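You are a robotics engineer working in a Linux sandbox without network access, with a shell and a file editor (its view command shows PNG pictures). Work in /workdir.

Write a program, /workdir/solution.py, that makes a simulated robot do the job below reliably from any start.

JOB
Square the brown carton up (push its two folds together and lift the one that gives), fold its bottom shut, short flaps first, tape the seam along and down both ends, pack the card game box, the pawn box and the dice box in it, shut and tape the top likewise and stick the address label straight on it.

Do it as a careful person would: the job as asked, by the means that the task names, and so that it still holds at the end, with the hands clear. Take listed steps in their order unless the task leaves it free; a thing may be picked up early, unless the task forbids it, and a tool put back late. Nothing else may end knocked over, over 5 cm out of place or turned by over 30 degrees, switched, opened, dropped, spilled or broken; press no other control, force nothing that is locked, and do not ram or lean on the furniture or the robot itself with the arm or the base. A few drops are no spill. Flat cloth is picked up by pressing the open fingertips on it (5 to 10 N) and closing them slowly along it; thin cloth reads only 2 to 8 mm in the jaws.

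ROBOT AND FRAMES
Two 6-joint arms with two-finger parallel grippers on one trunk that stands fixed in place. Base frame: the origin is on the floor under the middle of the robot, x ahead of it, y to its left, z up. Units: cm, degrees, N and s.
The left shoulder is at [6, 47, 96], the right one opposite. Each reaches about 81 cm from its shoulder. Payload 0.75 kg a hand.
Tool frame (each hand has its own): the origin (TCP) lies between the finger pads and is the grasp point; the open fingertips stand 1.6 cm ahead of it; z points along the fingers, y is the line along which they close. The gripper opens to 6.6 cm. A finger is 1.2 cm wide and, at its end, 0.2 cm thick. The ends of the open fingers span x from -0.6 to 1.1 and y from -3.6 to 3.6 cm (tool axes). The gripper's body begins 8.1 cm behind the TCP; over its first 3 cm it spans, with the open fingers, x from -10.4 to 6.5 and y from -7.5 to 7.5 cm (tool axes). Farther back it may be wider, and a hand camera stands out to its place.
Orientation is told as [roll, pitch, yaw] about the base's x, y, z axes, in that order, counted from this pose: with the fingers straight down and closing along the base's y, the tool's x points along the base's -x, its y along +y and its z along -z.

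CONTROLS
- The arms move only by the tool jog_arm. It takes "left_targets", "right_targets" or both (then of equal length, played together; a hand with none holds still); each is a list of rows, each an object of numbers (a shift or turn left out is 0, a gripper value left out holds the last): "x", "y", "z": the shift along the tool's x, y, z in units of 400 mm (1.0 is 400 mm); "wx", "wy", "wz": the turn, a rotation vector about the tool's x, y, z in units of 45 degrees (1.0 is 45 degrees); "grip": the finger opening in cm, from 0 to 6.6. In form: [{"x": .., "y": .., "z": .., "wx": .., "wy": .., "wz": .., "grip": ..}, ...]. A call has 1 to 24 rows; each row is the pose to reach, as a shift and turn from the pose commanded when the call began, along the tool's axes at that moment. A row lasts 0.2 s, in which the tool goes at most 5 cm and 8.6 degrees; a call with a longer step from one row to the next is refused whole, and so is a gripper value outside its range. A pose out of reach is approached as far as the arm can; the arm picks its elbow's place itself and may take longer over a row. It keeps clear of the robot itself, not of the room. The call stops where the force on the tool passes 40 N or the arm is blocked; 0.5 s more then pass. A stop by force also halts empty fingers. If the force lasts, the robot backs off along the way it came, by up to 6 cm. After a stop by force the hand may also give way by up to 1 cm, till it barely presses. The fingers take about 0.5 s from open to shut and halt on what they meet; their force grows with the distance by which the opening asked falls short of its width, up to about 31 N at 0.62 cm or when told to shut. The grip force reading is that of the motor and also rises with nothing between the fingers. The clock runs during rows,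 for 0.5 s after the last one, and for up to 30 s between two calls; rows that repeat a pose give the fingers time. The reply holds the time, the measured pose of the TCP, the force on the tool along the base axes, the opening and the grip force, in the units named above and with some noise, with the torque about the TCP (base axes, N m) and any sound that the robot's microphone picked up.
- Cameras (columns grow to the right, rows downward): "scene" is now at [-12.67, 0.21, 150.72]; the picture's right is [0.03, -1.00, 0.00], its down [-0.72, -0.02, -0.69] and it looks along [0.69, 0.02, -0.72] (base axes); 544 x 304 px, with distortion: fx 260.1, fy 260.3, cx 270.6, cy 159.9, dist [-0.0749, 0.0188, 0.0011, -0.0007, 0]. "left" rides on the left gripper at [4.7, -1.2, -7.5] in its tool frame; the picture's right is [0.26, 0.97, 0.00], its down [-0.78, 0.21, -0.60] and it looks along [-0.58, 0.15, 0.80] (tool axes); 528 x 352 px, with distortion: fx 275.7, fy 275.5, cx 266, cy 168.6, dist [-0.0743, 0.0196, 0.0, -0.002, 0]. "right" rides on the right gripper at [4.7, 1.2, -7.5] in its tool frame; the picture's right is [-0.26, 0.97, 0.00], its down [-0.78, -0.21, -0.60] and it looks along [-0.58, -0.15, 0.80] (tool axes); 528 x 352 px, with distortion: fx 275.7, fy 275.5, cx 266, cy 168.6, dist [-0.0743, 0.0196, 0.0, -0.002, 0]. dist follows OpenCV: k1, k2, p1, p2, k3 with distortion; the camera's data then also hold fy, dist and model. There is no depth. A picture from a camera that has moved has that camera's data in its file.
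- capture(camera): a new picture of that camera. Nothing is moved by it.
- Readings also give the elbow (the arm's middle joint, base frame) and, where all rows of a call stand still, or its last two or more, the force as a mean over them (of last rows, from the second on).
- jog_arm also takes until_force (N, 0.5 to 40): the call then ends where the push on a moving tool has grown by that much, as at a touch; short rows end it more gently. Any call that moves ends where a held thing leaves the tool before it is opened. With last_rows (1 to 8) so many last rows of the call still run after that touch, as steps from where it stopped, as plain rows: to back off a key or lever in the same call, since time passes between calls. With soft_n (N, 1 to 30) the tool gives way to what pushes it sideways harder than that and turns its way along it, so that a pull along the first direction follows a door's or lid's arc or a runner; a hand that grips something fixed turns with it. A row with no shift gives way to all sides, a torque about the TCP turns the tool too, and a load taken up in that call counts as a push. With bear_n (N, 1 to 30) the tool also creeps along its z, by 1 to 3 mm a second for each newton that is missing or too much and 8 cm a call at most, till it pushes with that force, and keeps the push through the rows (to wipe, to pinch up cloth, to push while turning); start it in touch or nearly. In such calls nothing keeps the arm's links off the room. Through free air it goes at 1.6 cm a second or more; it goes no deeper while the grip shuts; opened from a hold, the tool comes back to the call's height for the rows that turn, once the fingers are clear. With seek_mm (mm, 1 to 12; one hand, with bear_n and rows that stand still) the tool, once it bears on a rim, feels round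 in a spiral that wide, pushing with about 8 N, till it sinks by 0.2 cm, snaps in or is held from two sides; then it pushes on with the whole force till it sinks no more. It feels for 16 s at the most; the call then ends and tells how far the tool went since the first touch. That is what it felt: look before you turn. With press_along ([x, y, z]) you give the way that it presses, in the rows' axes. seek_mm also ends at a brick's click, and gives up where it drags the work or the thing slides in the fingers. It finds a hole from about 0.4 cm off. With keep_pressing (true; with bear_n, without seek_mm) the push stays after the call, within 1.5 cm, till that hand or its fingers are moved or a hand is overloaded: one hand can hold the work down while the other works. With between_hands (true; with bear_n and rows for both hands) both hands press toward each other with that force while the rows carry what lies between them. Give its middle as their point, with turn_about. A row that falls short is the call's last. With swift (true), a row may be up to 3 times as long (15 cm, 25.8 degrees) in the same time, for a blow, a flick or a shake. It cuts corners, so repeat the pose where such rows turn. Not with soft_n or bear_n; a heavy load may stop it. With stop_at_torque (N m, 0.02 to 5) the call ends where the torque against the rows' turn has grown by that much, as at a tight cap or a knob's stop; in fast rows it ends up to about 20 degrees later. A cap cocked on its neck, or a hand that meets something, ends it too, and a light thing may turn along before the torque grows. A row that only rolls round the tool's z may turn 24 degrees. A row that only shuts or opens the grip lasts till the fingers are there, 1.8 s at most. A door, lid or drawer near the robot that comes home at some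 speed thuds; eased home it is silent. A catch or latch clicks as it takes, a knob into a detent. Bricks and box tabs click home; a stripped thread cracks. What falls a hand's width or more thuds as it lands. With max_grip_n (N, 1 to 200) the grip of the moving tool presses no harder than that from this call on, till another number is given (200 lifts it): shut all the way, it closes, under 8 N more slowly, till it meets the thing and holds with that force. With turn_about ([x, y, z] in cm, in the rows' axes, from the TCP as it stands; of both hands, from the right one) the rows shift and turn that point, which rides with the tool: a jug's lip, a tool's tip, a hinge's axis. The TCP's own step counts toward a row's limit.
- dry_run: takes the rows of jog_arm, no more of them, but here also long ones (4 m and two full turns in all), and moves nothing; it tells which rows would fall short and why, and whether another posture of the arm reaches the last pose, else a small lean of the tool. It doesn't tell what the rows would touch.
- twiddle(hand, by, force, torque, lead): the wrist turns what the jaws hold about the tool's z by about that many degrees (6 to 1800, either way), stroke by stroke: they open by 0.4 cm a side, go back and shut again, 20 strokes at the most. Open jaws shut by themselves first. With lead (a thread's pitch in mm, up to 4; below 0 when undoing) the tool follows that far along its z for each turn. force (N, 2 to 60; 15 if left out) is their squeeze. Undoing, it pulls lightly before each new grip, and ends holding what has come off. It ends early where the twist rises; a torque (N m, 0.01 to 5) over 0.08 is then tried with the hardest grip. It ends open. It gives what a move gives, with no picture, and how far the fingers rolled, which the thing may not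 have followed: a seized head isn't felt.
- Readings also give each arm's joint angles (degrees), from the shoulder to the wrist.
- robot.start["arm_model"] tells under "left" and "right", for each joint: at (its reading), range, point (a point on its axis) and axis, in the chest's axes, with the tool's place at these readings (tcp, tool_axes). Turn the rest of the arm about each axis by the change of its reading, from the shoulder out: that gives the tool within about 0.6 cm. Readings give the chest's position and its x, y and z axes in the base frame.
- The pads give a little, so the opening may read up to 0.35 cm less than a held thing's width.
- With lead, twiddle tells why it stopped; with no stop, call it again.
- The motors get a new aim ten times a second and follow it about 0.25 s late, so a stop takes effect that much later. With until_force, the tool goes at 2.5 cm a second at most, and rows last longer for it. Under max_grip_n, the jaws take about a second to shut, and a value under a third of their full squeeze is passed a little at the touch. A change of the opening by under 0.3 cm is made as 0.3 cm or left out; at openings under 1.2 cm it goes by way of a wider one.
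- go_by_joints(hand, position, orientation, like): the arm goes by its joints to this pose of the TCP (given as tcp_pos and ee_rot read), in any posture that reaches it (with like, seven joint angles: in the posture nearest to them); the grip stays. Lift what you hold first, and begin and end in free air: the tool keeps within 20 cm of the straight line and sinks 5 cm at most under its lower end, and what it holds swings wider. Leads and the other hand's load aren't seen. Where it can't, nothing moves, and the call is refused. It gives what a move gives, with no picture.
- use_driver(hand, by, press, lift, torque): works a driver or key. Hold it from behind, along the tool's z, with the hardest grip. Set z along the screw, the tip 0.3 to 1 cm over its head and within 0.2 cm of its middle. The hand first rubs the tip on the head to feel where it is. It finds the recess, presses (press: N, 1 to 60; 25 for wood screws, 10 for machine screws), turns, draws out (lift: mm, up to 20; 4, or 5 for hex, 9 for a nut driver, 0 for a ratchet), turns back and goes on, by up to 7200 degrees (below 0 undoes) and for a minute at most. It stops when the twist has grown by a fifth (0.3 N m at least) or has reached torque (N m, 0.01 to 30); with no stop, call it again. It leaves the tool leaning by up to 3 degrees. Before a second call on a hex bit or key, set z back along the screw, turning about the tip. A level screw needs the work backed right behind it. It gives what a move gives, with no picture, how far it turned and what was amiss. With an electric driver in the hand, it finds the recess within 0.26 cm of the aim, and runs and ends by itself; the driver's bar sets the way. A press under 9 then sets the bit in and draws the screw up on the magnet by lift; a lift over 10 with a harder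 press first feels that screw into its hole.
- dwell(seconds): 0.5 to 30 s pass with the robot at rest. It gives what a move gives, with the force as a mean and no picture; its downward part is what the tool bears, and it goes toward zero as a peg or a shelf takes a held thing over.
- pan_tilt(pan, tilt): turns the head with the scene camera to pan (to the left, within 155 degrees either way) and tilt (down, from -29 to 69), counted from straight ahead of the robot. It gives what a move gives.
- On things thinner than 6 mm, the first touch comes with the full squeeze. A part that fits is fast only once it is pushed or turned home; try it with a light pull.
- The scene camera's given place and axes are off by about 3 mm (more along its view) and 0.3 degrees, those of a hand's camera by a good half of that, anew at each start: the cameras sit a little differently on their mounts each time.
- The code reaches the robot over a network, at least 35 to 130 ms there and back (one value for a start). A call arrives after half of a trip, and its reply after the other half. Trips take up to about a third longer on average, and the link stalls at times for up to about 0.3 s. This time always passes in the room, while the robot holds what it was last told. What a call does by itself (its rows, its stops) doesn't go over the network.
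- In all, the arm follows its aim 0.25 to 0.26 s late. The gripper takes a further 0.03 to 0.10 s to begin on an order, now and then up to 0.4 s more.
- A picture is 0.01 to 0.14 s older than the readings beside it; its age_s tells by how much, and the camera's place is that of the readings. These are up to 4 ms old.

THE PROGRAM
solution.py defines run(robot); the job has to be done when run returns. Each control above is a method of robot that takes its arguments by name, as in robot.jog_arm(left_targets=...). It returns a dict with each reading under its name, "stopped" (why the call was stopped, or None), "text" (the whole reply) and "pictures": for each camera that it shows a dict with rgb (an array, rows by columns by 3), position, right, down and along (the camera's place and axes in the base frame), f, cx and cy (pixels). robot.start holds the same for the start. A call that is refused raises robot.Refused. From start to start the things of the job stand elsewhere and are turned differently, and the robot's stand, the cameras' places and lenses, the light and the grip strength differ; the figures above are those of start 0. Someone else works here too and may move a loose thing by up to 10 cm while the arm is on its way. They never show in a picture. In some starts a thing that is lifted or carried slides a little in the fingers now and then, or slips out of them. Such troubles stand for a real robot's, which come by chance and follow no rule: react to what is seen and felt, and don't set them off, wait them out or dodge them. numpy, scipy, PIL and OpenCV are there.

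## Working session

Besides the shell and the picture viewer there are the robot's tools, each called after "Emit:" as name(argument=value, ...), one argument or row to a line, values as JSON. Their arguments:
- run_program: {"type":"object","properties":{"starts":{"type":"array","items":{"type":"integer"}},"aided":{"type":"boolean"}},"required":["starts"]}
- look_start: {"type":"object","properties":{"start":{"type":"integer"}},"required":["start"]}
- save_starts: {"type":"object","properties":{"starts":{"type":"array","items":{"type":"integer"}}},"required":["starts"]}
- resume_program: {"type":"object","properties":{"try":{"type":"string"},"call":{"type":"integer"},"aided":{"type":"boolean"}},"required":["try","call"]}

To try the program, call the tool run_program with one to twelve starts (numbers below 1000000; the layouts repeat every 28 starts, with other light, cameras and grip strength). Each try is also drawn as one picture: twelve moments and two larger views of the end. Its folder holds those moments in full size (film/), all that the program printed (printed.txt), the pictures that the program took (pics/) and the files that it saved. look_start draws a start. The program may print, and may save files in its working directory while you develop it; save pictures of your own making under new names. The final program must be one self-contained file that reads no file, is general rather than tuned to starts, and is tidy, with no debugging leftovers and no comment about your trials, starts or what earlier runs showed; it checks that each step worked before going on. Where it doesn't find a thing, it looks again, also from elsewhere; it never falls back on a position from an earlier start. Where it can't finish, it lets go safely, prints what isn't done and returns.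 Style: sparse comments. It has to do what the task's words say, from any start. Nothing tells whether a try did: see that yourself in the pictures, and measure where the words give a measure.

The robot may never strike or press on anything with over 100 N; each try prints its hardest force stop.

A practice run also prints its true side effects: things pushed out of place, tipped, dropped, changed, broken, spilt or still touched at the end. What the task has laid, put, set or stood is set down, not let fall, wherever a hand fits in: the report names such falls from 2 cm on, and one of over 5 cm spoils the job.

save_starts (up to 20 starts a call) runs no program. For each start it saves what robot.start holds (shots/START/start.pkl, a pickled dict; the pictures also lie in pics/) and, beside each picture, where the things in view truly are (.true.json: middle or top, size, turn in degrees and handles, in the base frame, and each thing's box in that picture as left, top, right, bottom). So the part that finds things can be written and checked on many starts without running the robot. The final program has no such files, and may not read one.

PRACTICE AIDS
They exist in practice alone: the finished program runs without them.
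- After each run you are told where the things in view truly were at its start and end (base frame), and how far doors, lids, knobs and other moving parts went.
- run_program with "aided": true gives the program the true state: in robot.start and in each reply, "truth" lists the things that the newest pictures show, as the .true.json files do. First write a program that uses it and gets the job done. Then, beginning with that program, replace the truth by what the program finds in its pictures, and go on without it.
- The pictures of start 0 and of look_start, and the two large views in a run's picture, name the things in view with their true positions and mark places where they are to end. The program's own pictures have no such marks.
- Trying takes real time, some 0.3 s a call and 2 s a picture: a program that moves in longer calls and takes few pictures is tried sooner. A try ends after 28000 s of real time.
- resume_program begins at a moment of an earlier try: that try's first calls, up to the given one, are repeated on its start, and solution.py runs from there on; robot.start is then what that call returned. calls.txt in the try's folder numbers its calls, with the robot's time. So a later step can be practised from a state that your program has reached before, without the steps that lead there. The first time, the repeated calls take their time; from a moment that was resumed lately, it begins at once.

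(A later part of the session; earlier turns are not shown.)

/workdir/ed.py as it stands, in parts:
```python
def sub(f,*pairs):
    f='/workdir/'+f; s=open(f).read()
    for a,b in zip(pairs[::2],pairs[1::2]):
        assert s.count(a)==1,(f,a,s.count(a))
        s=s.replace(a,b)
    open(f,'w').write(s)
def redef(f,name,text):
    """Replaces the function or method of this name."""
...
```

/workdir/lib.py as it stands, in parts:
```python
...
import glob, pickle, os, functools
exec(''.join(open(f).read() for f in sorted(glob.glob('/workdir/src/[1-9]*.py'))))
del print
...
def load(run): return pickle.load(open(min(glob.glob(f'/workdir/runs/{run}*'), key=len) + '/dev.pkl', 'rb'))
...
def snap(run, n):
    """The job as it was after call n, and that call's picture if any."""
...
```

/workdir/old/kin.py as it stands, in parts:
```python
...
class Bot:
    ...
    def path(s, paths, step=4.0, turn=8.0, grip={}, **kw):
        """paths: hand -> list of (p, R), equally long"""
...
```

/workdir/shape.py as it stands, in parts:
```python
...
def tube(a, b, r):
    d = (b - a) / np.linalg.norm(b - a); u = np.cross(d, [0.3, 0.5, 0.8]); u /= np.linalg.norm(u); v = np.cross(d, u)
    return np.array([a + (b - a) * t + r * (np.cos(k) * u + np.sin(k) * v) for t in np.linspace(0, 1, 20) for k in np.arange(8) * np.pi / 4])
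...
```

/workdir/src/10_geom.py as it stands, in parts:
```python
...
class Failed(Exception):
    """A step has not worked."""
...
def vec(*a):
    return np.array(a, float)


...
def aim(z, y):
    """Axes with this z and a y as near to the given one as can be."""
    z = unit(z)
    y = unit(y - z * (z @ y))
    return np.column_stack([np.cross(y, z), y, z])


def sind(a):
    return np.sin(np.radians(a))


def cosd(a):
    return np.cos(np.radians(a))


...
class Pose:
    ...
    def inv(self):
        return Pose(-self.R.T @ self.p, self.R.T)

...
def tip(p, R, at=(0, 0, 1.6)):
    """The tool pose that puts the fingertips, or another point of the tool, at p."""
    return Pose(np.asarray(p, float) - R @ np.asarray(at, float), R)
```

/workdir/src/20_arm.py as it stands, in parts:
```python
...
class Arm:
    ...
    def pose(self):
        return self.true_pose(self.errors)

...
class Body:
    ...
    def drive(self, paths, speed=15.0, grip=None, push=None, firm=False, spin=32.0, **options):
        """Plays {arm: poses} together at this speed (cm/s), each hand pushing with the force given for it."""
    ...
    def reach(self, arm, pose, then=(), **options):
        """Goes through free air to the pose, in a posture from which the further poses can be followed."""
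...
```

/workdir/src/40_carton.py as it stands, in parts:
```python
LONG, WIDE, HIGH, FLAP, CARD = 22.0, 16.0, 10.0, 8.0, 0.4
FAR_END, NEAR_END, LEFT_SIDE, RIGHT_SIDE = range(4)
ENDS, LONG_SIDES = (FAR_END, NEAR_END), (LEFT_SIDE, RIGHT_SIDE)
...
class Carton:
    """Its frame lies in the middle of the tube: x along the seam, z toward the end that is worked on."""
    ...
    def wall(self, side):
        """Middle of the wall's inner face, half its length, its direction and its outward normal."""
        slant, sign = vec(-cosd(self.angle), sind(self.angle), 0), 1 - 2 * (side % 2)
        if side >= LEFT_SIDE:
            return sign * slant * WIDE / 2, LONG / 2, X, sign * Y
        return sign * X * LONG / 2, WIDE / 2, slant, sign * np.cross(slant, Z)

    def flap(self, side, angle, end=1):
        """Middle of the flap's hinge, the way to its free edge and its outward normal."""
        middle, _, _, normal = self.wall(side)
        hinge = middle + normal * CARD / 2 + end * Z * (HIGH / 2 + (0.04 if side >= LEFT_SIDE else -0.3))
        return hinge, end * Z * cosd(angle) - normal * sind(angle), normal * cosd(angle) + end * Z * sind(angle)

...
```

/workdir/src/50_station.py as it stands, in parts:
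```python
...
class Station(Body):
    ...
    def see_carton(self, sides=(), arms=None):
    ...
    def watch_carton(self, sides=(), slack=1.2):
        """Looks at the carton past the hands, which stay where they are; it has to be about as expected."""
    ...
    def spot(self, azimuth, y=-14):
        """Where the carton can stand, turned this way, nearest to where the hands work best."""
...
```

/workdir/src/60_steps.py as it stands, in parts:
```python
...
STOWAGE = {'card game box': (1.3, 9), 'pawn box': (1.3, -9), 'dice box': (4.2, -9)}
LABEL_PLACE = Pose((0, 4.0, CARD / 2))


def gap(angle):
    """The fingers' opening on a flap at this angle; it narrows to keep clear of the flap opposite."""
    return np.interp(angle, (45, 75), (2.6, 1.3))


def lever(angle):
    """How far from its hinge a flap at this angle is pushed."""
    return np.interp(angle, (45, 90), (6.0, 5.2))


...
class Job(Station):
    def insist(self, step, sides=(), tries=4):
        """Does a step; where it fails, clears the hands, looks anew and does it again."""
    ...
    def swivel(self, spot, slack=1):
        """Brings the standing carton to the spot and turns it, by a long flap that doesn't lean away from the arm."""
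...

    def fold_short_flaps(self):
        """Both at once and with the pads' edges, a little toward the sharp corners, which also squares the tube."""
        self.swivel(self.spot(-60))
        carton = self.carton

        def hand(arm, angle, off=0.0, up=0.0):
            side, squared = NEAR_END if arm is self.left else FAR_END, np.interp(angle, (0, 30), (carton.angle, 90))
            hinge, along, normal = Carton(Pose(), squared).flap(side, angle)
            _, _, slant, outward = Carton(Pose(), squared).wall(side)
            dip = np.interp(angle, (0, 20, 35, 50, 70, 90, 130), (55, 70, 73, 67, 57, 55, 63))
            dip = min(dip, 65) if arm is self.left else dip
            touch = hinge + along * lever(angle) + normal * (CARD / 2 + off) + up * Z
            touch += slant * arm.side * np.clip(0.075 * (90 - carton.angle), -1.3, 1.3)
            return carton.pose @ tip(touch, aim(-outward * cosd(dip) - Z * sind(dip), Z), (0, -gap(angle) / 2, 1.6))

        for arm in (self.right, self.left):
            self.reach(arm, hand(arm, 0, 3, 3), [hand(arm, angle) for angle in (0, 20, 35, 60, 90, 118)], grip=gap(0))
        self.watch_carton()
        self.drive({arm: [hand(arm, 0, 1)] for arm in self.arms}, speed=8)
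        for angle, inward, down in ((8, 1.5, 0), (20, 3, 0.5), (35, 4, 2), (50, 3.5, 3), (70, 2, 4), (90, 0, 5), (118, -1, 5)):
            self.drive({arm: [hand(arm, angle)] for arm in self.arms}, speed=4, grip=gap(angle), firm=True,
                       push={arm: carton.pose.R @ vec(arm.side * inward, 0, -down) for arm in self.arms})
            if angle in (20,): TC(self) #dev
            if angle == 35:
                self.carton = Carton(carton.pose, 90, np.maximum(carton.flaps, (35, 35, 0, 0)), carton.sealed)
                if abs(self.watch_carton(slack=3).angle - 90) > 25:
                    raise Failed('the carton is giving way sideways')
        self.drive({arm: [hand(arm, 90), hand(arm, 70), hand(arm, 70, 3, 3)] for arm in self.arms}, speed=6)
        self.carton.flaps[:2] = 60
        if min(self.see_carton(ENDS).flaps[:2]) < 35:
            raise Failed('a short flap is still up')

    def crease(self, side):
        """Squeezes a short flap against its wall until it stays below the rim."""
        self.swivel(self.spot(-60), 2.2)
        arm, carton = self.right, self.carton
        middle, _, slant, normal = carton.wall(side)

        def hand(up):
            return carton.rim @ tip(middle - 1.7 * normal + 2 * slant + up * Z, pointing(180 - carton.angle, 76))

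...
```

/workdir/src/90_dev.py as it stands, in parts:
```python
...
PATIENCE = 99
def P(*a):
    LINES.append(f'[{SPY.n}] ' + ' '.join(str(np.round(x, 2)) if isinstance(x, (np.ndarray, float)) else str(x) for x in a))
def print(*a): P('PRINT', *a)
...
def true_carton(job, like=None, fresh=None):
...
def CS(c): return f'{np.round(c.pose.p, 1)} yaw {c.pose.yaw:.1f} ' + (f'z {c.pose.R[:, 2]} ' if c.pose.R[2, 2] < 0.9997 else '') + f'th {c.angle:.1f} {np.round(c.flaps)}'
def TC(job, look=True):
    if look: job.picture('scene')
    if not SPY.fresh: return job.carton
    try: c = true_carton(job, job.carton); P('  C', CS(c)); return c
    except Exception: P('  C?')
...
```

```bash
cd /workdir && cat > tmp/a.py <<'E'
import sys; sys.path.insert(0,'/workdir')
from lib import *
run=sys.argv[1]; a,b=int(sys.argv[2]),int(sys.argv[3])
d=load(run)
for e in d['log']:
    if a<=e['n']<=b:
        j,_=snap(run,e['n'])
        if e['call']=='capture':
            try: print(e['n'],'TRUE',CS(true_carton(j,j.carton)))
            except Exception as x: print(e['n'],'no truth')
            continue
        c=j.carton
        s=f"{e['n']} "
        for arm in j.arms:
            t=c.pose.inv()@(arm.pose@vec(0,-arm.opening/2,1.6)); g=c.pose.inv()@(arm.goal@vec(0,-arm.opening/2,1.6))
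            s+=f" | {arm.name[0]} tip {np.round(t,1)} lag {np.round(g-t,1)} F {np.round(arm.force)} st {np.round(arm.strain[[0,3,4]],1)}"
        print(re.sub(' +',' ',s))
E
python3 tmp/a.py 083_start45 57 68; python3 tmp/a.py 083_start44 55 70; ./pic 2 1.0 083_start45:59 083_start45:63 083_start45:74 083_start45:93
```

```text
57 TRUE [ 42.3 -12.8  89. ] yaw -60.3 th 100.0 [0. 0. 1. 0.]
58 | l tip [-12.4 -0.7 10.6] lag [-0.1 0.1 0.1] F [-2. 4. -1.] st [-0. -0. 0.] | r tip [12.7 0.7 11.3] lag [-0.1 -0.1 -0.7] F [4. 1. 8.] st [-0. 0. -0.]
59 | l tip [-10.7 -1. 10.5] lag [0. 0. 0.2] F [-6. 9. -2.] st [ 0. -0.2 -0. ] | r tip [10.8 1. 11.1] lag [-0.1 -0.1 -0.5] F [-2. -4. 5.] st [ 0.3 -0.5 -0.1]
60 | l tip [-9.5 -1. 10.4] lag [ 0.1 -0. -0. ] F [-6. 10. -0.] st [-0. -0.2 0.1] | r tip [ 9.2 1.1 10.4] lag [ 0.2 -0.1 0. ] F [-5. -5. -0.] st [ 0.3 -0.5 0.2]
61 TRUE [ 42.6 -13.6  89. ] yaw -60.4 th 94.8 [30. 10. -2.  0.]
62 | l tip [-8. -1.1 9.7] lag [ 0.1 0.2 -0. ] F [-7. 10. 2.] st [-0.1 0. 0.5] | r tip [8. 1.1 9.6] lag [-0.1 -0.2 0.1] F [ 3. -3. 3.] st [ 0. -0.4 -0.1]
63 TRUE [ 42.6 -13.6  89. ] yaw -60.4 th 94.6 [42. 27. -2.  0.]
64 | l tip [-7.2 -1. 9.2] lag [ 0.4 0.1 -0.6] F [-5. 7. 7.] st [-0.2 0.1 0.6] | r tip [6.6 0.8 8.2] lag [0.2 0.1 0.4] F [ 2. -3. 3.] st [ 0.1 -0.3 -0. ]
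65 | l tip [-6.9 -0.8 9.7] lag [ 0.5 -0. -3.1] F [-4. 4. 20.] st [-0.4 0.2 1.2] | r tip [6.2 0.9 6.2] lag [-0.1 0. 0.6] F [ 4. -1. 4.] st [-0.3 -0.1 0.2]
66 | l tip [-6.2 -0.7 9.8] lag [-0.2 -0.2 -5.2] F [-4. 7. 34.] st [-0.3 -0. -0.1] | r tip [6.7 0.7 4.3] lag [-0.8 0.2 0.7] F [ 0. -0. 5.] st [-0.3 0.3 0.1]
67 | l tip [-6.3 -0.7 9.4] lag [0. 0. 0.] F [ 2. -3. 3.] st [0. 0. 0.] | r tip [7. 0.9 3.4] lag [0. 0. 0.] F [-1. -1. 2.] st [0. 0. 0.]
68 TRUE [ 43.7 -15.6  89. ] yaw -60.5 th 88.8 [104.  22.  -1.   0.]
55 | l tip [-65.3 16.9 17.3] lag [ 0.1 -0. 0.1] F [-1. -0. -2.] st [-0. 0. 0.] | r tip [14.2 0. 13.3] lag [0.3 0.1 0.4] F [-6. -1. -1.] st [ 0. -0. 0.]
56 | l tip [-14.5 -0.4 13.5] lag [0. 0.2 0.2] F [-3. 5. -1.] st [0. 0. 0.] | r tip [14.2 0.2 13.4] lag [ 0.3 -0. 0.3] F [-7. -1. -3.] st [ 0. -0. 0.]
57 TRUE [ 42.9 -13.8  89. ] yaw -59.9 th 98.7 [0. 0. 1. 0.]
58 | l tip [-12.4 -0.6 10.5] lag [-0.1 0.1 0.2] F [-2. 6. -1.] st [-0. 0. 0.] | r tip [12.4 0.7 11. ] lag [ 0.1 -0.2 -0.3] F [ 2. -0. 3.] st [-0. 0. 0.]
59 | l tip [-10.6 -0.9 10.6] lag [-0.1 -0. 0.1] F [-6. 8. -1.] st [ 0. -0.1 0.1] | r tip [10.8 1. 10.6] lag [-0.1 -0.1 0.1] F [-5. -4. -2.] st [-0.2 0. -0. ]
60 | l tip [-9.4 -1.1 10.3] lag [-0.1 0.1 0.1] F [-6. 13. -2.] st [-0. 0. 0.] | r tip [ 9.8 0.9 10.3] lag [-0.4 0. 0.1] F [ 1. -5. 2.] st [-0.1 -0.2 0.2]
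61 TRUE [ 42.8 -13.8  89. ] yaw -59.3 th 95.6 [16. 19.  1.  0.]
62 | l tip [-7.7 -1.1 9.5] lag [-0.2 0.2 0.3] F [-4. 7. 0.] st [-0.1 -0.1 0.1] | r tip [7.4 0.8 9.5] lag [0.6 0.1 0.2] F [ 4. -2. 5.] st [ 0.4 -0.4 0.1]
63 TRUE [ 42.4 -13.4  89. ] yaw -59.4 th 91.7 [37. 40.  0.  0.]
64 | l tip [-6.4 -1. 8.5] lag [-0.4 0.2 0.1] F [-2. 3. 4.] st [-0.3 0. -0.2] | r tip [6.4 0.7 8.5] lag [0.5 0.1 0.1] F [ 2. -1. 6.] st [-0.1 -0.6 0. ]
65 | l tip [-6. -0.8 6.7] lag [-0. -0.1 0. ] F [ 4. -8. 5.] st [-0.4 0.2 -0.1] | r tip [5.5 0.8 6.5] lag [0.5 0.1 0.3] F [1. 2. 7.] st [-0.6 -0.6 -0.2]
66 | l tip [-6.1 -0.7 4.7] lag [ 0.2 -0.1 0.2] F [ 3. -8. 3.] st [-0.4 0.1 -0.3] | r tip [6.4 0.5 4.1] lag [-0.4 0.3 0.8] F [-3. 3. 3.] st [-1.2 -0.4 0.3]
67 | l tip [-6.5 -0.6 2. ] lag [ 0.1 -0.3 0.5] F [-3. 6. 3.] st [-0.3 0.1 -0.5] | r tip [7.1 0.7 2.4] lag [-0.6 0.2 -0. ] F [ 2. 2. 14.] st [-0.9 -0.1 0.4]
68 | l tip [-7. -1. 12.6] lag [0. 0.1 0.1] F [ 1. -2. -2.] st [-0. 0. -0.] | r tip [ 7.3 0.9 12.7] lag [-0.2 -0. -0. ] F [ 0. -0. -2.] st [-0. -0. -0.]
69 | l tip [-65.9 17.4 17.7] lag [ 0.2 -0.2 -0.2] F [-2. 1. -3.] st [-0. 0. 0.] | r tip [ 7.3 0.9 12.7] lag [-0.3 -0. -0.1] F [-1. 1. -2.] st [-0. -0. -0.]
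70 | l tip [-66. 17.5 17.7] lag [ 0.3 -0.3 -0.2] F [-2. -1. -3.] st [-0. 0. 0.] | r tip [ 24.2 -35.5 17.4] lag [-0.1 0.1 0.1] F [ 4. -1. 2.] st [ 0. 0. -0.]
```

View /workdir/tmp/m.png

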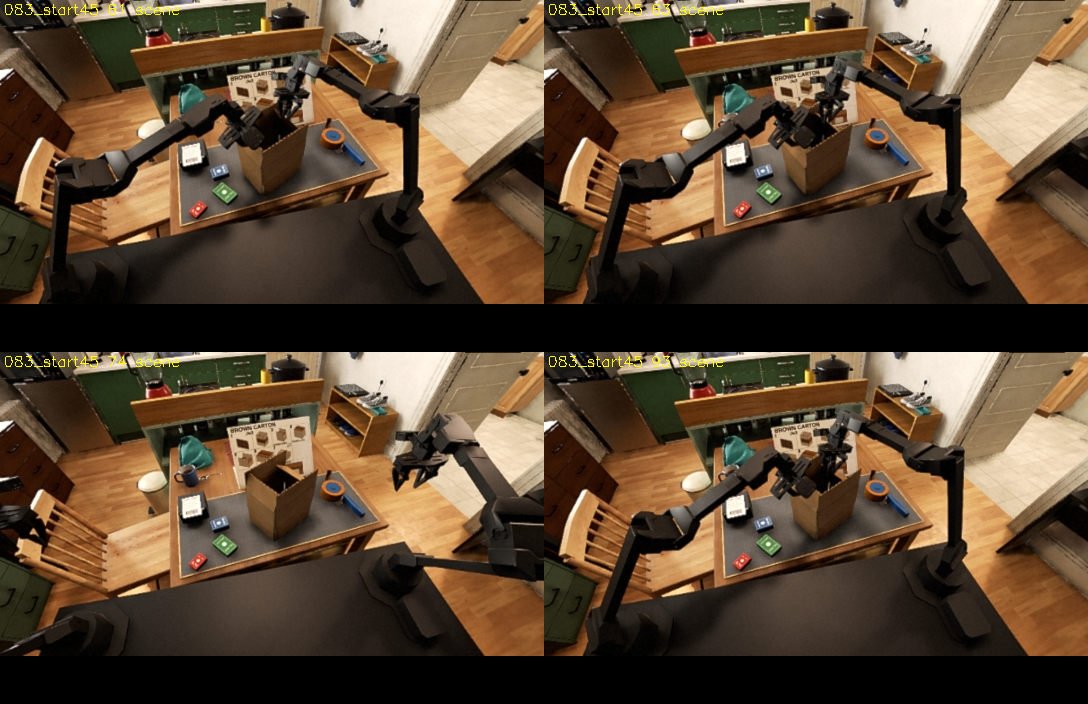

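```bash
cd /workdir && sed -n 330,700p src/60_steps.py
```

```text
        self.glide(arm, aside, self.way_back[0])

    def return_gun(self):
        arm = self.right
        self.glide(arm, *self.way_back)
        self.move(arm, self.gun_way[-2].shifted(0.2 * Z), speed=6)
        arm.load, arm.cargo = (0.2, GUN_GRIP.inv() @ vec(-15, 4.5, 0)), np.zeros((0, 3))
        self.grip(arm, 0, 12)
        self.move(arm, *self.gun_way[-3:0:-1], speed=6)
        self.release(arm, 5.5)
        self.note('tape gun', self.gun_taken)
        self.move(arm, arm.goal.shifted(9 * Z), speed=8)

    def lay_tape(self, strip):
        def make_way():
            beside = strip.top @ tip((0, 6.4, 0.2), pointing(-60, 38), (0.55, 0, 1.6))
            self.move(self.left, self.left.goal.shifted(2 * Z), beside.shifted(2 * Z), grip=4, speed=10)
            self.hold(beside)

        self.move(self.right, strip.top @ gun_at(16, -3, 90, -14) @ GUN_GRIP, speed=12)
        strip.aside -= 0.3
        strip.hover('far', -4.1, 2.4, speed=10)
        strip.run('far', (-4.1, -1.2))
        strip.aside += 0.3
        strip.go(13.8, 2.8, 88)
        strip.hover('top', 8.8, 1.3)
        strip.run('top', (8.8, 6.0, 3.2, 0.6, -2.0, -4.5, -7.0, -9.6), make_way)
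        strip.go(-13.8, 3.2, 26, speed=8)
        strip.aside += 0.4
        strip.hover('near', -1.0, 1.0)
        strip.run('near', (-1.0, -3.6))
        self.heard('snap')
        strip.go(-16.5, -2, 26, speed=8)
        for z in (4, 8, 12):
            strip.go(-18, z, 45, speed=8)
            if self.heard('snap'):
                break

    def tape(self):
        strip, trail = Strip(self, self.carton.rim), self.right.trail.copy()
        try:
            self.lay_tape(strip)
        finally:
            strip.leave()
            self.right.trail = trail
            self.move(self.left, self.left.goal.shifted(4 * Z), speed=8)
            GT(self) #dev
            try:
                if self.right.held:
                    self.return_gun()
            except Failed as trouble:
                print(trouble)
                self.let_go()

    def seal(self):
        try:
            self.fold_long_flaps()
        except Jammed:
            self.let_go()
            if max(self.see_carton(LONG_SIDES).flaps[2:]) < 20:
                for side in ENDS:
                    self.crease(side)
            self.fold_long_flaps()
        try:
            self.take_gun()
        except Failed:
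            self.move(self.left, self.left.goal.shifted(5 * Z), speed=8)
            raise
        GT(self) #dev
        self.tape()
        if self.see_carton([list(LONG_SIDES)]).flaps[RIGHT_SIDE] < 67:
            raise Failed('the tape does not hold the flaps')
        self.carton.flaps[2:] = 90

    def flip(self):
        """Turns the carton over between both hands, whose open fingers straddle two opposite edges."""
        was, depth = self.carton, 2.3
        if was.sealed:
            return
        corner = was.wall(NEAR_END)[0] + was.wall(LEFT_SIDE)[0] + heading(-45) * (3.3 - CARD * 2 ** 0.5)
        axis, (x, y), low = unit(-corner), self.spot(30, -16).p[:2], TABLE + HIGH / 2 + CARD + depth
        start = was.pose.shifted(-depth * Z)
        stages = [(0, start), (0, start.shifted(3 * Z))]
        stages += [(t, flat_pose(x, y, -40 - 8 * t, TABLE + 21 - 3 * t)) for t in np.linspace(0, 1, 13)]
        stages += [(1, flat_pose(x, y, -48, low + up)) for up in (2, 0)]

        def hand(arm, stage, off=0.0, up=0.0):
            t, frame = stage
            dip = 20 * cosd(180 * t) - 17 if arm is self.left else 33 * cosd(180 * t) + 3
            inward = heading(-45) * arm.side
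            touch = arm.side * corner - inward * (off + 0.55 * abs(sind(dip)))
            frame = frame.turned(frame.R @ axis * 180 * t).shifted(up * Z)
            return frame @ tip(touch, aim(inward * cosd(dip) - Z * sind(dip), heading(45)))

        def carry(stages, force=7.0, off=0.0, up=0.0, speed=8):
            self.drive({arm: [hand(arm, stage, off, up) for stage in stages] for arm in self.arms}, speed, spin=25,
                       push={arm: stages[-1][1].R @ axis * force * arm.side for arm in self.arms})

        for arm in (self.right, self.left):
            self.reach(arm, hand(arm, stages[0], 5, 5), [hand(arm, stage) for stage in stages], grip=6.6)
        self.watch_carton()
        carry(stages[:1], 0, off=3.5)
        carry(stages[:1], 0, off=0.5, speed=5)
        carry(stages[:1], speed=3)
        yaw = -48 + 2 * np.degrees(np.arctan2(axis[1], axis[0]))
        self.expect(Carton.standing(x, y, yaw, 180 - was.angle, sealed=True), was)
        for part in (stages[1:2], stages[2:6], stages[6:11], stages[11:-1]):
            carry(part)
            TC(self); P('closed in', self.closed_in(part[-1][1].R @ axis)) #dev
            if self.closed_in(part[-1][1].R @ axis) > 2.5:
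                raise Failed('the carton slipped from between the hands')
        carry(stages[-1:], speed=4)
        carry(stages[-1:], 0)
        carry(stages[-1:], 0, off=4, speed=6)
        carry(stages[-1:], 0, off=6, up=5)
        if not self.see_carton().sealed:
            raise Failed('the carton has not been turned over')

    def box_grips(self, arm, name, pose, tilts=(15,), rolls=(0,), offsets=(0,)):
        """The ways, in the box's frame, in which this hand can take it there, with their cost; the best first."""
        width, height = BOXES[name][1:]
        grips, opening = [], arm.opening
        arm.opening = min(width + 1.8, 6.6)
        for way, tilt, roll, offset in itertools.product((0, 180), tilts, rolls, offsets):
            low = max(0.3 + 0.55 * sind(tilt) + arm.opening / 2 * abs(sind(roll)), height - 2.1)
            grip = tip((offset + (height / 2 - low) * sind(tilt), 0, low), turn(X * roll) @ pointing(0, 90 - tilt))
            grip = grip.turned(Z * way, np.zeros(3))
            track, cost = arm.best_track([(pose @ grip).shifted(8 * Z), pose @ grip])
            room = -1 if track is None else self.room(arm, track, ('table', name)).min()
            if room > 0.1 and arm.stretch(pose @ grip) < MOST_STRETCH - 0.3:
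                grips.append((cost / 10 + tilt / 20 + abs(roll) / 4 + abs(offset) + 3 / min(room, 3), arm, grip))
        arm.opening = opening
        return sorted(grips, key=lambda choice: choice[0])

    def pick(self, arm, name, grip):
        width, pose = BOXES[name][1], self.things[name].pose
        self.lookout(arm, pose.p + 2 * Z, [(pose @ grip).shifted(8 * Z), pose @ grip])
        pose = self.confirm(arm, name)
        self.reach(arm, (pose @ grip).shifted(8 * Z), [pose @ grip], speed=12)
        self.move(arm, (pose @ grip).shifted(3.5 * Z), speed=10, grip=min(width + 1.8, 6.6))
        self.settle(arm, within=0.12)
        self.confirm(arm, name, close=True)
        self.lower(arm, name, pose @ grip)
        self.seize(arm, name, width - 0.6, width + 0.6, 10)
        arm.cargo, arm.load = Block(grip.inv(), *BOUNDS[name][1:]).points(), (0.08, np.zeros(3))
        del self.things[name]
        self.move(arm, arm.goal.shifted(8 * Z), speed=10)

    def put(self, arm, name, pose):
        self.move(arm, pose.shifted(1.5 * Z), speed=7)
        self.move(arm, pose, speed=3)
        S(arm) #dev
        self.release(arm, min(BOXES[name][1] + 1.4, 6.6))

    def relay_place(self, name, arm, grip):
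        """A free place on the board where this hand can put the box for the right one to take."""
        kept, places = self.things.pop(name), []
        for x, y, yaw in itertools.product(range(28, 50, 3), range(-9, 13, 3), (25, 55, 85, -95, -125, -155)):
            pose = flat_pose(x, y, yaw)
            outline = Block(pose, *BOUNDS[name][1:]).points(3)
            room = min(block.distance(outline).min() for key, block in self.things.items() if key != 'table')
            if room > 2 and (np.abs(self.board.inv() @ outline)[:, :2] < MAT).all() and np.hypot(x - 6, y + 47) < 65:
                places.append((np.hypot(x - 35, y - 2) - 2 * min(room, 5), pose))
        self.things[name], best = kept, (np.inf, None)
        for _, pose in sorted(places, key=lambda place: place[0]):
            cost = self.effort(arm, [(pose @ grip).shifted(8 * Z), pose @ grip], name)
            grips = self.box_grips(self.right, name, pose) if cost < 40 else []
            if grips and cost / 10 + grips[0][0] < best[0]:
                best = (cost / 10 + grips[0][0], pose)
            if best[0] < 5:
                break
        return best[1]

    def draw_nearer(self, name):
        """Drags a box that no hand can grip toward the robot, with the fingertips pressed on its top."""
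        pull = 5 * unit(vec(35, 8, TABLE) - self.things[name].pose.p)
        top = self.things[name].pose.p + Z * BOXES[name][2] - unit(pull) * 0.35 * BOXES[name][1]
        ways = [(arm, [tip(top + shift, pointing(-arm.side * azimuth, dip)) for shift in (6 * Z, 0, pull, pull + 6 * Z)])
                for arm in self.arms for azimuth in (10, 40, 70) for dip in (45, 60, 75)]
        arm, poses = min(ways, key=lambda way: self.effort(*way, name))
        P('draw', arm.name, to_rpy(poses[0].R)) #dev
        self.reach(arm, poses[0], poses[1:], grip=0)
        self.move(arm, poses[1], speed=5)
        self.move(arm, *poses[1:3], speed=4, push={arm: -4 * Z})
        self.move(arm, poses[3], speed=8)

    def relay(self, name):
        """Brings the box to where the right hand, which alone reaches into the carton, can take it well."""
        grips = [choice for arm in self.arms for choice in self.box_grips(
            arm, name, self.things[name].pose, (0, 15, 30, 42), (0, -9, 9, -17, 17), (0, -1.8, 1.8))]
        for _, arm, grip in sorted(grips, key=lambda choice: choice[0])[:6]:
            place = self.relay_place(name, arm, grip)
            if place:
                break
        else:
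            self.draw_nearer(name)
            raise Failed(f'the {name} was out of reach')
        P(name, 'relay', arm.name, place.p, place.yaw, to_rpy(grip.R), grip.p) #dev
        self.park(*(other for other in self.arms if other is not arm))
        self.pick(arm, name, grip)
        self.reach(arm, (place @ grip).shifted(8 * Z), [place @ grip])
        self.put(arm, name, place @ grip)
        self.move(arm, arm.goal.shifted(8 * Z), speed=8)
        self.note(name, place)
        self.park(self.left)

    def way_in(self, seated, roll):
        """Poses down to a rolled one in the carton. The gripper's rail barely fits, so one end goes in after the other."""
        floor, side = flat_pose(*self.carton.pose.p[:2], self.carton.pose.yaw), np.sign(roll)
        stops = [(z, 12 * side, aside * side) for z, aside in ((23, 0), (15.5, 0.7), (12.3, 0.7), (11, -0.6), (9, -0.6))]
        return [floor @ seated.turned(X * roll, seated @ (-9 * Z)).shifted(vec(0, aside, z - seated.p[2]))
                for z, roll, aside in (*stops, (seated.p[2], roll, 0))]

    def put_in(self, name):
        arm, (level, roll) = self.right, STOWAGE[name]
        self.swivel(self.spot(-90, -26))
        camera = next(self.views(self.arms))
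        for other in BOXES:
            if other in self.things:
                self.find(other, camera=camera)
        grips = self.box_grips(arm, name, self.things[name].pose)
        if not grips or grips[0][0] > 6:
            self.relay(name)
            grips = self.box_grips(arm, name, self.things[name].pose)
        if not grips:
            raise Failed(f'the right hand cannot take the {name}')
        self.pick(arm, name, grips[0][2])
        poses = arm.easiest(self.way_in(Pose(level * Z, turn(Z * yaw)) @ grips[0][2], roll) for yaw in (0, 180))
        self.enter(poses)
        DROP(self, name) #dev
        self.put(arm, name, poses[-1])
        self.move(arm, poses[-2], poses[0], speed=8)
        inside = self.shows_inside(name)
        self.see_carton()
        if not inside and self.locate(self.picture('scene'), name):
            raise Failed(f'the {name} is not in the carton')

    def enter(self, poses, **options):
        arm = self.right
        self.reach(arm, poses[0], poses[1:], **options)
        self.watch_carton(slack=0.9)
        self.move(arm, poses[1], speed=8)
        self.settle(arm, within=0.12)
        self.move(arm, *poses[2:5], speed=4)
        S(arm) #dev

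    def push_aside(self):
        """Pushes the first box against a long wall with the shut fingers."""
        def sweep(yaw):
            def down(z, roll):
                return self.way_in(tip((0, 0, z), pointing(yaw, 75)), roll)
            return [*down(3.5, -20), down(0.8, -20)[-1], down(1.4, 1)[-1], down(1.25, 10)[-1], down(3.5, -3)[-1]]

        poses = self.right.easiest(map(sweep, (0, 180)))
        self.enter(poses, grip=0)
        self.move(self.right, *poses[5:], speed=3.5)
        S(self.right) #dev
        self.move(self.right, poses[4], poses[0], speed=8)
        self.grip(self.right, 6.6)
        self.see_carton()

    def pack(self, name):
        """The boxes go side by side and the dice on the pawns, low enough for the short flaps to swing past them."""
        if name in self.things or not self.fallen_in(name):
            self.put_in(name)
        if name == 'card game box':
            self.push_aside()

    def peel_label(self):
        arm = self.left
        self.find('label')
        label = self.things['label'].pose
        self.reach(arm, label @ pinch(-13, 8) @ Pose(5 * X), [label @ pinch(-4.4, 0)], grip=6.6)
        label = self.confirm(arm, 'label')
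        self.move(arm, label @ pinch(-7.5, 0.2), speed=6, grip=3)
        self.settle(arm, within=0.12)
        self.move(arm, label @ pinch(-4.4, 0.2), speed=4)
        self.seize(arm, 'label', -1, 0.6)
        self.move(arm, *(label @ pose for pose in PEEL), speed=3)
        LT(self) #dev
        if self.locate(self.picture('scene'), 'label', label):
            raise Failed('the label is still on its feeder')
        P('feeder', self.seen[0]) #dev
        del self.things['label']
        arm.cargo = np.array([(x, 2.5, 11.5) for x in (-3.8, 3.8)])

    def dab(self, x, opening):
        """Presses on the label with both fingertips; wiping would drag the carton along."""
        arm, touch = self.right, self.carton.rim @ LABEL_PLACE @ tip((x, 0, 0), pointing(0, 90))
        self.move(arm, arm.goal.shifted(0.8 * Z), touch.shifted(0.8 * Z), speed=6, grip=opening)
        self.move(arm, touch, speed=3, push={arm: -6 * Z})

    def lay_label(self):
        """Lays the label on a flap from its far end on; the right hand holds it there while the left lets go."""
        left, right = self.arms
        place = self.see_carton(arms=[right]).rim @ LABEL_PLACE
        self.reach(left, place @ PEEL[-1], [place @ PEEL[0]])
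        self.move(left, place @ pinch(-2.2, 8.5), speed=6)
        self.settle(left, within=0.12)
        self.watch_carton(slack=1.6)
        LT(self) #dev
        self.move(left, *(place @ pose for pose in PEEL[-2::-1]), speed=4)
        left.empty()
        above, *ends = (place @ pose for pose in OVER_LABEL)
        self.reach(right, above, ends, grip=4)
        self.dab(3.5, 4)
        self.grip(left, 1.5)
        self.move(left, place @ pinch(-8, 1.5), speed=3)
        self.move(left, place @ pinch(-15, 6), speed=8)
        self.park(left)
        self.move(right, above, speed=8)

    def label_on_carton(self):
        """The label's pose on the carton's top, if it is there."""
        rim = self.see_carton().rim
        label = self.locate(self.picture('scene'), 'label', rim @ LABEL_PLACE)
        TP(self, 'label', label) #dev
        return label and rim.inv() @ label

    def stick_label(self):
        if 'label' in self.things or not self.label_on_carton():
            self.peel_label()
            self.lay_label()
        above, *ends = (self.carton.rim @ LABEL_PLACE @ pose for pose in OVER_LABEL)
        self.reach(self.right, above, ends)
        for way, opening in ((-1, 2.0), (1, 5.6)):
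            for x in np.linspace(-4.8, 4.8, 7):
                self.dab(way * x, opening)
        self.move(self.right, self.right.goal.shifted(6 * Z), speed=8)
        label = self.label_on_carton()
        TC(self, False); T('address') #dev
        if not label:
            raise Failed('the label is not on the carton')
        if abs(label.yaw) > 8:
            print(f'The label sits {abs(label.yaw):.0f} degrees askew.')

    def close_end(self):
        self.insist(self.fold_short_flaps, ENDS)
        for side in ENDS:
            self.insist(partial(self.crease, side))
        self.insist(self.seal, LONG_SIDES)
        self.insist(self.tidy_gun)

    def set_up(self):
        self.insist(partial(self.square_up, iter((12, 14, 16, 16))))
        self.insist(partial(self.stand_up, self.spot(-60)))

    def stages(self):
        return {'finding the things': self.survey,
                'squaring the carton up': self.set_up,
                'shutting and taping its bottom': self.close_end,
                'turning it over': partial(self.insist, self.flip),
                **{f'packing the {name}': partial(self.insist, partial(self.pack, name), tries=7) for name in BOXES},
                'shutting and taping its top': self.close_end,
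                'sticking the label on': partial(self.insist, self.stick_label)}


def run(robot):
    job = Job(robot)
    stages = job.stages()
    for name in list(stages):
        try:
            stages[name]()
        except Exception as trouble:
            print(f'Stopped: {trouble}. Not done: {", ".join(stages)}.')
            with contextlib.suppress(Failed, robot.Refused):
                job.let_go()
                job.park(*job.arms)
            return
        del stages[name]
    print('The carton is packed, taped and labelled.')
```

```bash
cd /workdir && cat src/45_tape.py; cat ed.py; cat mk; cat lqq
```

```text
# The gun's frame: the origin in the roller, x from the handle to the roller, y toward the roll.
GUN_TILT, GUN_PIVOT = 45, vec(-19.3, 3.35, 0)
GUN_OUTLINE = np.array([(x, y, z) for x, y in ((1, -1), (0, 3), (-7, 10), (-14, 10), (-12, 0.5)) for z in (-2.9, 2.7)]
                       + [(-29.5, 3.35, 0)])
WALL_ROLL, TOP_ROLL = 12.6, 1.5


def gun_grip(tilt):
    """The tool in the gun's frame once the gun has swung by this angle in the fingers."""
    return tip((-18.7, 3.35, -1.7), turn(180 * Z) @ DOWN).turned(-tilt * Y, vec(-18.7, 0, -1.3))


GUN_GRIP = gun_grip(GUN_TILT + 2)


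def tipped(gun, angle):
    """The tool's pose when it has raised the lying gun about its nose by this angle."""
    return gun.turned(gun.R @ Y * angle, gun @ vec(1.0, -0.5, -2.9)) @ gun_grip(angle)


def gun_at(x, z, slope, y=0.0):
    """The gun in the frame on the carton's top, whose x runs along the seam away from the robot."""
    axes = np.column_stack([vec(cosd(slope), 0, -sind(slope)), vec(sind(slope), 0, cosd(slope)), -Y])
    return Pose((x, y, z), axes)


class Strip:
    """Lays tape with the held gun; the rip of the roll tells that it sticks."""

    def __init__(self, body, top):
        self.body, self.arm, self.top = body, body.right, top
        self.skew = self.slide = self.aside = self.lean = 0.0
        self.forces = {'far': 4.8, 'top': 4.8, 'near': 5.4}

    def held(self, skew):
        return GUN_GRIP.turned(-Z * skew, GUN_PIVOT).shifted(-X * self.slide)

    def roller(self, skew=None):
        return (self.top.inv() @ self.arm.pose @ self.held(self.skew if skew is None else skew).inv()).p

    def go(self, x, z, slope, push=np.zeros(3), speed=4):
        self.arm.contact = self.held(self.skew).inv().p
        pose = self.top @ gun_at(x, z, slope, self.aside + self.lean) @ self.held(self.skew)
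        self.body.move(self.arm, pose, speed=speed, push={self.arm: self.top.R @ push})
        TR(self, push) #dev

    @staticmethod
    def place(face, along):
        """Where the roller stands on this face, the gun's slope there, and the face's normal."""
        if face == 'top':
            return along, TOP_ROLL, 73 + 0.7 * along, Z
        return (WALL_ROLL, along, 95, X) if face == 'far' else (-WALL_ROLL, along, 24, -X)

    def hover(self, face, along, gap, speed=4):
        x, z, slope, normal = self.place(face, along)
        self.skew = self.lean = 0.0
        self.go(x + gap * normal[0], z + gap * normal[2], slope, speed=speed)

    def press(self, face, along, force):
        """Rolls there under this force, and learns from the touch how the gun has given way in the fingers."""
        x, z, slope, normal = self.place(face, along)
        self.go(x, z, slope, -force * normal)
        if face == 'far':
            self.skew = min(np.arange(-3, 16, 0.25), key=lambda skew: abs(self.roller(skew)[0] - x))
        else:
            self.slide = np.clip(self.slide + (self.roller() - (x, 0, z)) @ normal, -2, 2)
        self.lean = np.clip(self.lean + 0.6 * (self.aside - self.roller()[1]), -0.6, 0.6)

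    def land(self, face, along):
        self.hover(face, along, 0.6)
        self.body.settle(self.arm)
        self.press(face, along, 3)
        self.press(face, along, self.forces[face])

    def roll(self, face, behind, along):
        """Rolls on to this place and tells whether tape has come, if need be under more force."""
        if behind != along:
            self.body.heard('rip')
            self.press(face, along, self.forces[face])
        if self.body.heard('rip'):
            return True
        for force in np.arange(self.forces[face] + 0.8, 6.5, 0.8):
            self.press(face, along, force)
            if self.body.heard('rip'):
                self.forces[face] = force
                return True
        return False

    def stick(self, face, behind, along):
        """Lays the tape up to this place; where none comes, the roller is off the seam and tries to either side."""
        middle, first = self.aside, behind == along
        for shift in (0, -0.9, 0.9, -1.9, 1.9):
            if shift:
                self.hover(face, along, 1.0)
                self.aside = middle + shift
                self.hover(face, behind, 1.0)
                self.land(face, behind)
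            if self.roll(face, behind, along):
                self.aside += 0.4 * first * np.sign(shift)
                return
        raise Failed('the tape has not stuck all along')

    def run(self, face, stations, halfway=None):
        self.body.heard('rip')
        self.land(face, stations[0])
        for k, along in enumerate(stations):
            self.stick(face, stations[max(k - 1, 0)], along)
            if k == 2 and halfway:
                halfway()
        P(face, f'f{self.forces[face]:.1f} sk{self.skew:.0f} sl{self.slide:.1f} y{self.aside:.1f}', *ROLL); ROLL.clear() #dev
        self.hover(face, stations[-1], 1.2)

    def leave(self):
        """Takes the gun from wherever it is to the carton's right."""
        gun = self.top.inv() @ self.arm.goal @ GUN_GRIP.inv()
        out = gun.shifted(X * np.sign(gun.p[0]) * 2 * (gun.p[2] < 1 and abs(gun.p[0]) > 11))
        up = out.shifted(Z * max(0, 4 - gun.p[2]))
        aside = gun_at(0.7 * gun.p[0], 6, 75, -22)
        self.body.move(self.arm, *(self.top @ pose @ GUN_GRIP for pose in (out, up, aside)), speed=12)
def sub(f,*pairs):
    f='/workdir/'+f; s=open(f).read()
    for a,b in zip(pairs[::2],pairs[1::2]):
        assert s.count(a)==1,(f,a,s.count(a))
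        s=s.replace(a,b)
    open(f,'w').write(s)
def redef(f,name,text):
    """Replaces the function or method of this name."""
    import re
    f='/workdir/'+f; s=open(f).read()
    m=list(re.finditer(r'^( *)def %s\(' % name,s,re.M)); assert len(m)==1,(name,len(m)); m=m[0]
    e=re.search(r'\n+ {0,%d}\S' % len(m[1]),s[m.end():])
    end=m.end()+e.start() if e else len(s.rstrip())
    open(f,'w').write(s[:m.start()]+text.strip('\n')+s[end:])
#!/bin/bash
# mk exp.py [run call]
cd /workdir; { cat src/[1-9]*.py; if [ -n "$2" ]; then echo "RESUME = ('$2', $3)"; else echo "RESUME = None"; fi; cat exp/common.py $1; } > solution.py; python3 -m py_compile solution.py
[ -n "$2" ] && [ -z "$NODRY" ] && python3 dry.py
true
#!/bin/bash
for d in runs/$1_start*; do ./lq $(basename $d) | grep -v "G roller\|C?\|real time\|^$\|shift\|\] top f\|boxes c\|address label" | sed -E 's/(far|near) (f\S+) sk\S+ sl\S+ (y\S+)/\1 \2 \3/' | grep -v "\] \(far f4.8 y-0.3\|near f5.4 y0.0\)" | cut -c1-170; done
```

```bash
cd /workdir && python3 - <<'E'
from ed import *
sub('src/60_steps.py','''def gap(angle):
    """The fingers' opening on a flap at this angle; it narrows to keep clear of the flap opposite."""
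    return np.interp(angle, (45, 75), (2.6, 1.3))


''','')
redef('src/60_steps.py','fold_short_flaps','''
    def fold_short_flaps(self):
        """Both at once and with the pads' edges, a little toward the sharp corners, which also squares the tube."""
        self.swivel(self.spot(-60))
        carton, opening, sides = self.carton, 3.6, {self.right: FAR_END, self.left: NEAR_END}
        rest = carton.flaps[:2].copy()

        def hand(arm, angle, off=0.0, up=0.0):
            squared = Carton(Pose(), np.interp(angle, (0, 30), (carton.angle, 90)))
            (hinge, along, normal), (_, _, slant, outward) = squared.flap(sides[arm], angle), squared.wall(sides[arm])
            dip = np.interp(angle, (0, 20, 35, 50, 70, 90, 130), (55, 70, 73, 67, 57, 55, 63))
            dip = min(dip, 65) if arm is self.left else dip
            touch = hinge + along * lever(angle) + normal * (CARD / 2 + off) + up * Z
            touch += slant * arm.side * np.clip(0.075 * (90 - carton.angle), -1.3, 1.3)
            return carton.pose @ tip(touch, aim(-outward * cosd(dip) - Z * sind(dip), Z), (0, -opening / 2, 1.6))

        def push(arm, angle):
            inward, down = (np.interp(angle, SHORT_FOLD[:, 0], SHORT_FOLD[:, k]) for k in (1, 2))
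            return carton.pose.R @ vec(arm.side * inward, 0, -down)

        for arm, side in sides.items():
            way = [hand(arm, angle) for angle in np.maximum(SHORT_FOLD[:, 0], rest[side])]
            self.reach(arm, hand(arm, rest[side], 3, 3), way, grip=opening)
        self.watch_carton()
        self.drive({arm: [hand(arm, rest[side], 1)] for arm, side in sides.items()}, speed=8)
        for angle in SHORT_FOLD[:, 0]:
            # A flap that is folded already is pressed down first, or the other would push the carton away.
            angles = np.maximum(angle, np.where(rest > 35, 80, rest))
            self.drive({arm: [hand(arm, angles[side])] for arm, side in sides.items()}, speed=4, firm=True,
                       push={arm: push(arm, angles[side]) for arm, side in sides.items()})
            if angle in (20, 50, 70): TC(self) #dev
            if angle == 35:
                self.carton = Carton(carton.pose, 90, (*angles, *carton.flaps[2:]), carton.sealed)
                if abs(self.watch_carton(slack=3).angle - 90) > 25:
                    raise Failed('the carton is giving way sideways')
        self.drive({arm: [hand(arm, 90), hand(arm, 70), hand(arm, 70, 3, 3)] for arm in sides}, speed=6)
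        self.carton.flaps[:2] = 60
        if min(self.see_carton(ENDS).flaps[:2]) < 35:
            raise Failed('a short flap is still up')
''')
sub('src/60_steps.py','''LABEL_PLACE = Pose((0, 4.0, CARD / 2))
''','''LABEL_PLACE = Pose((0, 4.0, CARD / 2))
# The angles through which a short flap is folded, each with the push that it takes inward and downward.
SHORT_FOLD = np.array([(8, 1.5, 0), (20, 3, 0.5), (35, 4, 2), (50, 3.5, 3), (70, 2, 4), (90, 0, 5), (118, -1, 5)])
''')
E
cat > exp/sf.py <<'E'
HELP=False; PATIENCE=3
def experiment(j):
    j.insist(j.fold_short_flaps, ENDS)
    P('OK')
E
grep -n "see \[" runs/083_start47/log.txt | head -3; ./mk exp/sf.py 083_start45 54 | tail -5; ./mk exp/sf.py 083_start45 84 | tail -5; NODRY=1 ./mk exp/sf.py "083_start45:54 083_start45:84" 0
```

```text
6:[19]   see [48.4 -8.6 76.8] yaw 88.3 z [ 1.   -0.03  0.  ] th 3.5 [0. 0. 0. 0.] q0.99 
8:[22]   see [48.3 -8.7 76.9] yaw 87.8 z [ 1.   -0.04  0.  ] th 4.1 [0. 0. 0. 0.] q0.99 err [-0.4 -0.2] -0.9 th+2 [0. 0. 0. 0.]
15:[43]   see [ 48.3 -16.5  84.3] yaw 90.2 z [1. 0. 0.] th 93.1 [0. 0. 0. 0.] q0.99 err [-0.2 -0. ] 0.0 th+1 [ 0.  0.  0. -0.]
ok time 31
right [-13. -31.  55.  -3.  81. -10.] [ 30.  32. 115.  32.  98.   5.]
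left [ -17.  -34.   34.   -8.   50. -111.] [ 58.  45. 118.  15.  98.  -8.]
ok time 30
right [-13. -31.  52.  -3.  82. -10.] [ 25.  32. 115.  32. 101.   2.]
left [-17. -33.  34.  -8.  53. -93.] [ 58.  48. 116.   4.  98.  -8.]
```

Emit:
resume_program(
  try="083_start45",
  call=54,
  aided=true,
)

```text
start 45: the program ran to its end; ended at 136 s after 19 calls; force stops 0; side effects: none; picture: runs/084_start45/film.png
truly, at the start (base frame, cm): brown carton middle [44.6, -8.8, 76.1], turned -84.0 degrees; card game box middle [34.2, 7.5, 77.0], turned 129.0 degrees; brown carton inside top [40.1, -9.3, 84.2], turned -84.0 degrees; pawn box middle [44.9, 8.9, 77.4], turned -167.0 degrees; dice box middle [29.0, 18.1, 76.9], turned 44.0 degrees; address label middle [52.7, 19.7, 83.4], turned -84.0 degrees; brown carton left bottom flap middle [35.6, -6.7, 76.7], turned to 0.0 degrees (shut 90.0, open 0.0); brown carton front bottom flap middle [35.5, -9.7, 76.1], turned to 0.0 degrees (shut 90.0, open 0.0); brown carton back bottom flap middle [37.1, -25.6, 77.0], turned to 0.0 degrees (shut 90.0, open 0.0); brown carton left wall middle [44.3, -5.8, 76.7], turned to 2.0 degrees (shut 90.0, open 0.0); brown carton back wall middle [46.2, -24.7, 77.0], turned to 178.0 degrees (shut 90.0, open 0.0); packing board middle [47.4, -16.6, 75.4], turned -84.0 degrees; brown carton left top flap middle [53.0, -4.9, 76.7], turned to 0.0 degrees (shut 90.0, open 0.0); label feeder middle [55.3, 19.9, 79.6], turned -84.0 degrees; brown carton front top flap middle [53.6, -7.9, 76.1], turned to 0.0 degrees (shut 90.0, open 0.0); brown carton back top flap middle [55.3, -23.8, 77.0], turned to 0.0 degrees (shut 90.0, open 0.0)
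truly, at the end (base frame, cm): brown carton middle [49.8, -8.5, 89.0], turned 120.0 degrees; card game box middle [34.2, 7.5, 77.0], turned 129.0 degrees; brown carton inside top [42.7, -12.7, 93.5], turned 120.0 degrees; pawn box middle [44.9, 8.9, 77.4], turned -167.0 degrees; dice box middle [29.0, 18.1, 76.9], turned 44.0 degrees; address label middle [52.7, 19.7, 83.4], turned -84.0 degrees; brown carton back bottom flap middle [35.4, -16.4, 98.2], turned to 0.1 degrees (shut 90.0, open 0.0); blue tape gun middle [50.0, -48.1, 78.8], turned 16.0 degrees; brown carton back wall middle [35.4, -16.4, 89.0], turned to 91.9 degrees (shut 90.0, open 0.0); brown carton left bottom flap middle [46.5, -18.8, 95.4], turned to 66.2 degrees (shut 90.0, open 0.0); brown carton left wall middle [48.3, -22.1, 89.0], turned to 88.1 degrees (shut 90.0, open 0.0)
truly, parts that move: brown carton left bottom flap turns from 90 (shut) to 0 (open) degrees: 0 at the start, 0 to 127.4 on the way, 66.2 at the end; brown carton front bottom flap turns from 90 (shut) to 0 (open) degrees: 0 at the start, 0 to 1.3 on the way, 0.6 at the end; brown carton back bottom flap turns from 90 (shut) to 0 (open) degrees: 0 at the start, -2.3 to 0.5 on the way, 0.1 at the end; brown carton left wall turns from 90 (shut) to 0 (open) degrees: 2 at the start, 2 to 135 on the way, 88.1 at the end; brown carton back wall turns from 90 (shut) to 0 (open) degrees: 178 at the start, 45 to 178 on the way, 91.9 at the end; brown carton left top flap turns from 90 (shut) to 0 (open) degrees: 0 at the start, 0 to 0 on the way, -0 at the end; brown carton front top flap turns from 90 (shut) to 0 (open) degrees: 0 at the start, -0.5 to 1.2 on the way, 1.2 at the end; brown carton back top flap turns from 90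 (shut) to 0 (open) degrees: 0 at the start, -0.6 to 1.5 on the way, -0.2 at the end
```

Emit:
resume_program(
  try="083_start45",
  call=84,
  aided=true,
)

```text
start 45: the program ran to its end; ended at 199 s after 19 calls; force stops 1, the hardest at 43 N; side effects: none; picture: runs/085_start45/film.png
truly, at the start (base frame, cm): brown carton middle [44.6, -8.8, 76.1], turned -84.0 degrees; card game box middle [34.2, 7.5, 77.0], turned 129.0 degrees; brown carton inside top [40.1, -9.3, 84.2], turned -84.0 degrees; pawn box middle [44.9, 8.9, 77.4], turned -167.0 degrees; dice box middle [29.0, 18.1, 76.9], turned 44.0 degrees; address label middle [52.7, 19.7, 83.4], turned -84.0 degrees; brown carton left bottom flap middle [35.6, -6.7, 76.7], turned to 0.0 degrees (shut 90.0, open 0.0); brown carton front bottom flap middle [35.5, -9.7, 76.1], turned to 0.0 degrees (shut 90.0, open 0.0); brown carton back bottom flap middle [37.1, -25.6, 77.0], turned to 0.0 degrees (shut 90.0, open 0.0); brown carton left wall middle [44.3, -5.8, 76.7], turned to 2.0 degrees (shut 90.0, open 0.0); brown carton back wall middle [46.2, -24.7, 77.0], turned to 178.0 degrees (shut 90.0, open 0.0); packing board middle [47.4, -16.6, 75.4], turned -84.0 degrees; brown carton left top flap middle [53.0, -4.9, 76.7], turned to 0.0 degrees (shut 90.0, open 0.0); label feeder middle [55.3, 19.9, 79.6], turned -84.0 degrees; brown carton front top flap middle [53.6, -7.9, 76.1], turned to 0.0 degrees (shut 90.0, open 0.0); brown carton back top flap middle [55.3, -23.8, 77.0], turned to 0.0 degrees (shut 90.0, open 0.0)
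truly, at the end (base frame, cm): brown carton middle [50.9, -10.5, 89.0], turned 119.0 degrees; card game box middle [34.2, 7.5, 77.0], turned 129.0 degrees; brown carton inside top [43.7, -14.5, 93.5], turned 119.0 degrees; pawn box middle [44.9, 8.9, 77.4], turned -167.0 degrees; dice box middle [29.0, 18.1, 76.9], turned 44.0 degrees; address label middle [52.7, 19.7, 83.4], turned -84.0 degrees; brown carton back bottom flap middle [36.6, -18.6, 98.2], turned to 0.2 degrees (shut 90.0, open 0.0); brown carton back wall middle [36.6, -18.6, 89.0], turned to 89.4 degrees (shut 90.0, open 0.0); brown carton left bottom flap middle [47.4, -21.2, 95.6], turned to 62.8 degrees (shut 90.0, open 0.0); blue tape gun middle [50.0, -48.1, 78.8], turned 16.0 degrees; brown carton left wall middle [49.1, -24.3, 89.0], turned to 90.6 degrees (shut 90.0, open 0.0)
truly, parts that move: brown carton left bottom flap turns from 90 (shut) to 0 (open) degrees: 0 at the start, 0 to 120 on the way, 62.8 at the end; brown carton front bottom flap turns from 90 (shut) to 0 (open) degrees: 0 at the start, -1.7 to 1.2 on the way, 0.3 at the end; brown carton back bottom flap turns from 90 (shut) to 0 (open) degrees: 0 at the start, -2.8 to 0.2 on the way, 0.2 at the end; brown carton left wall turns from 90 (shut) to 0 (open) degrees: 2 at the start, 2 to 91.2 on the way, 90.6 at the end; brown carton back wall turns from 90 (shut) to 0 (open) degrees: 178 at the start, 88.8 to 178 on the way, 89.4 at the end; brown carton left top flap turns from 90 (shut) to 0 (open) degrees: 0 at the start, 0 to 0 on the way, -0 at the end; brown carton front top flap turns from 90 (shut) to 0 (open) degrees: 0 at the start, 0 to 1.1 on the way, 0.6 at the end; brown carton back top flap turns from 90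 (shut) to 0 (open) degrees: 0 at the start, -0.6 to 0.9 on the way, 0.7 at the end
```

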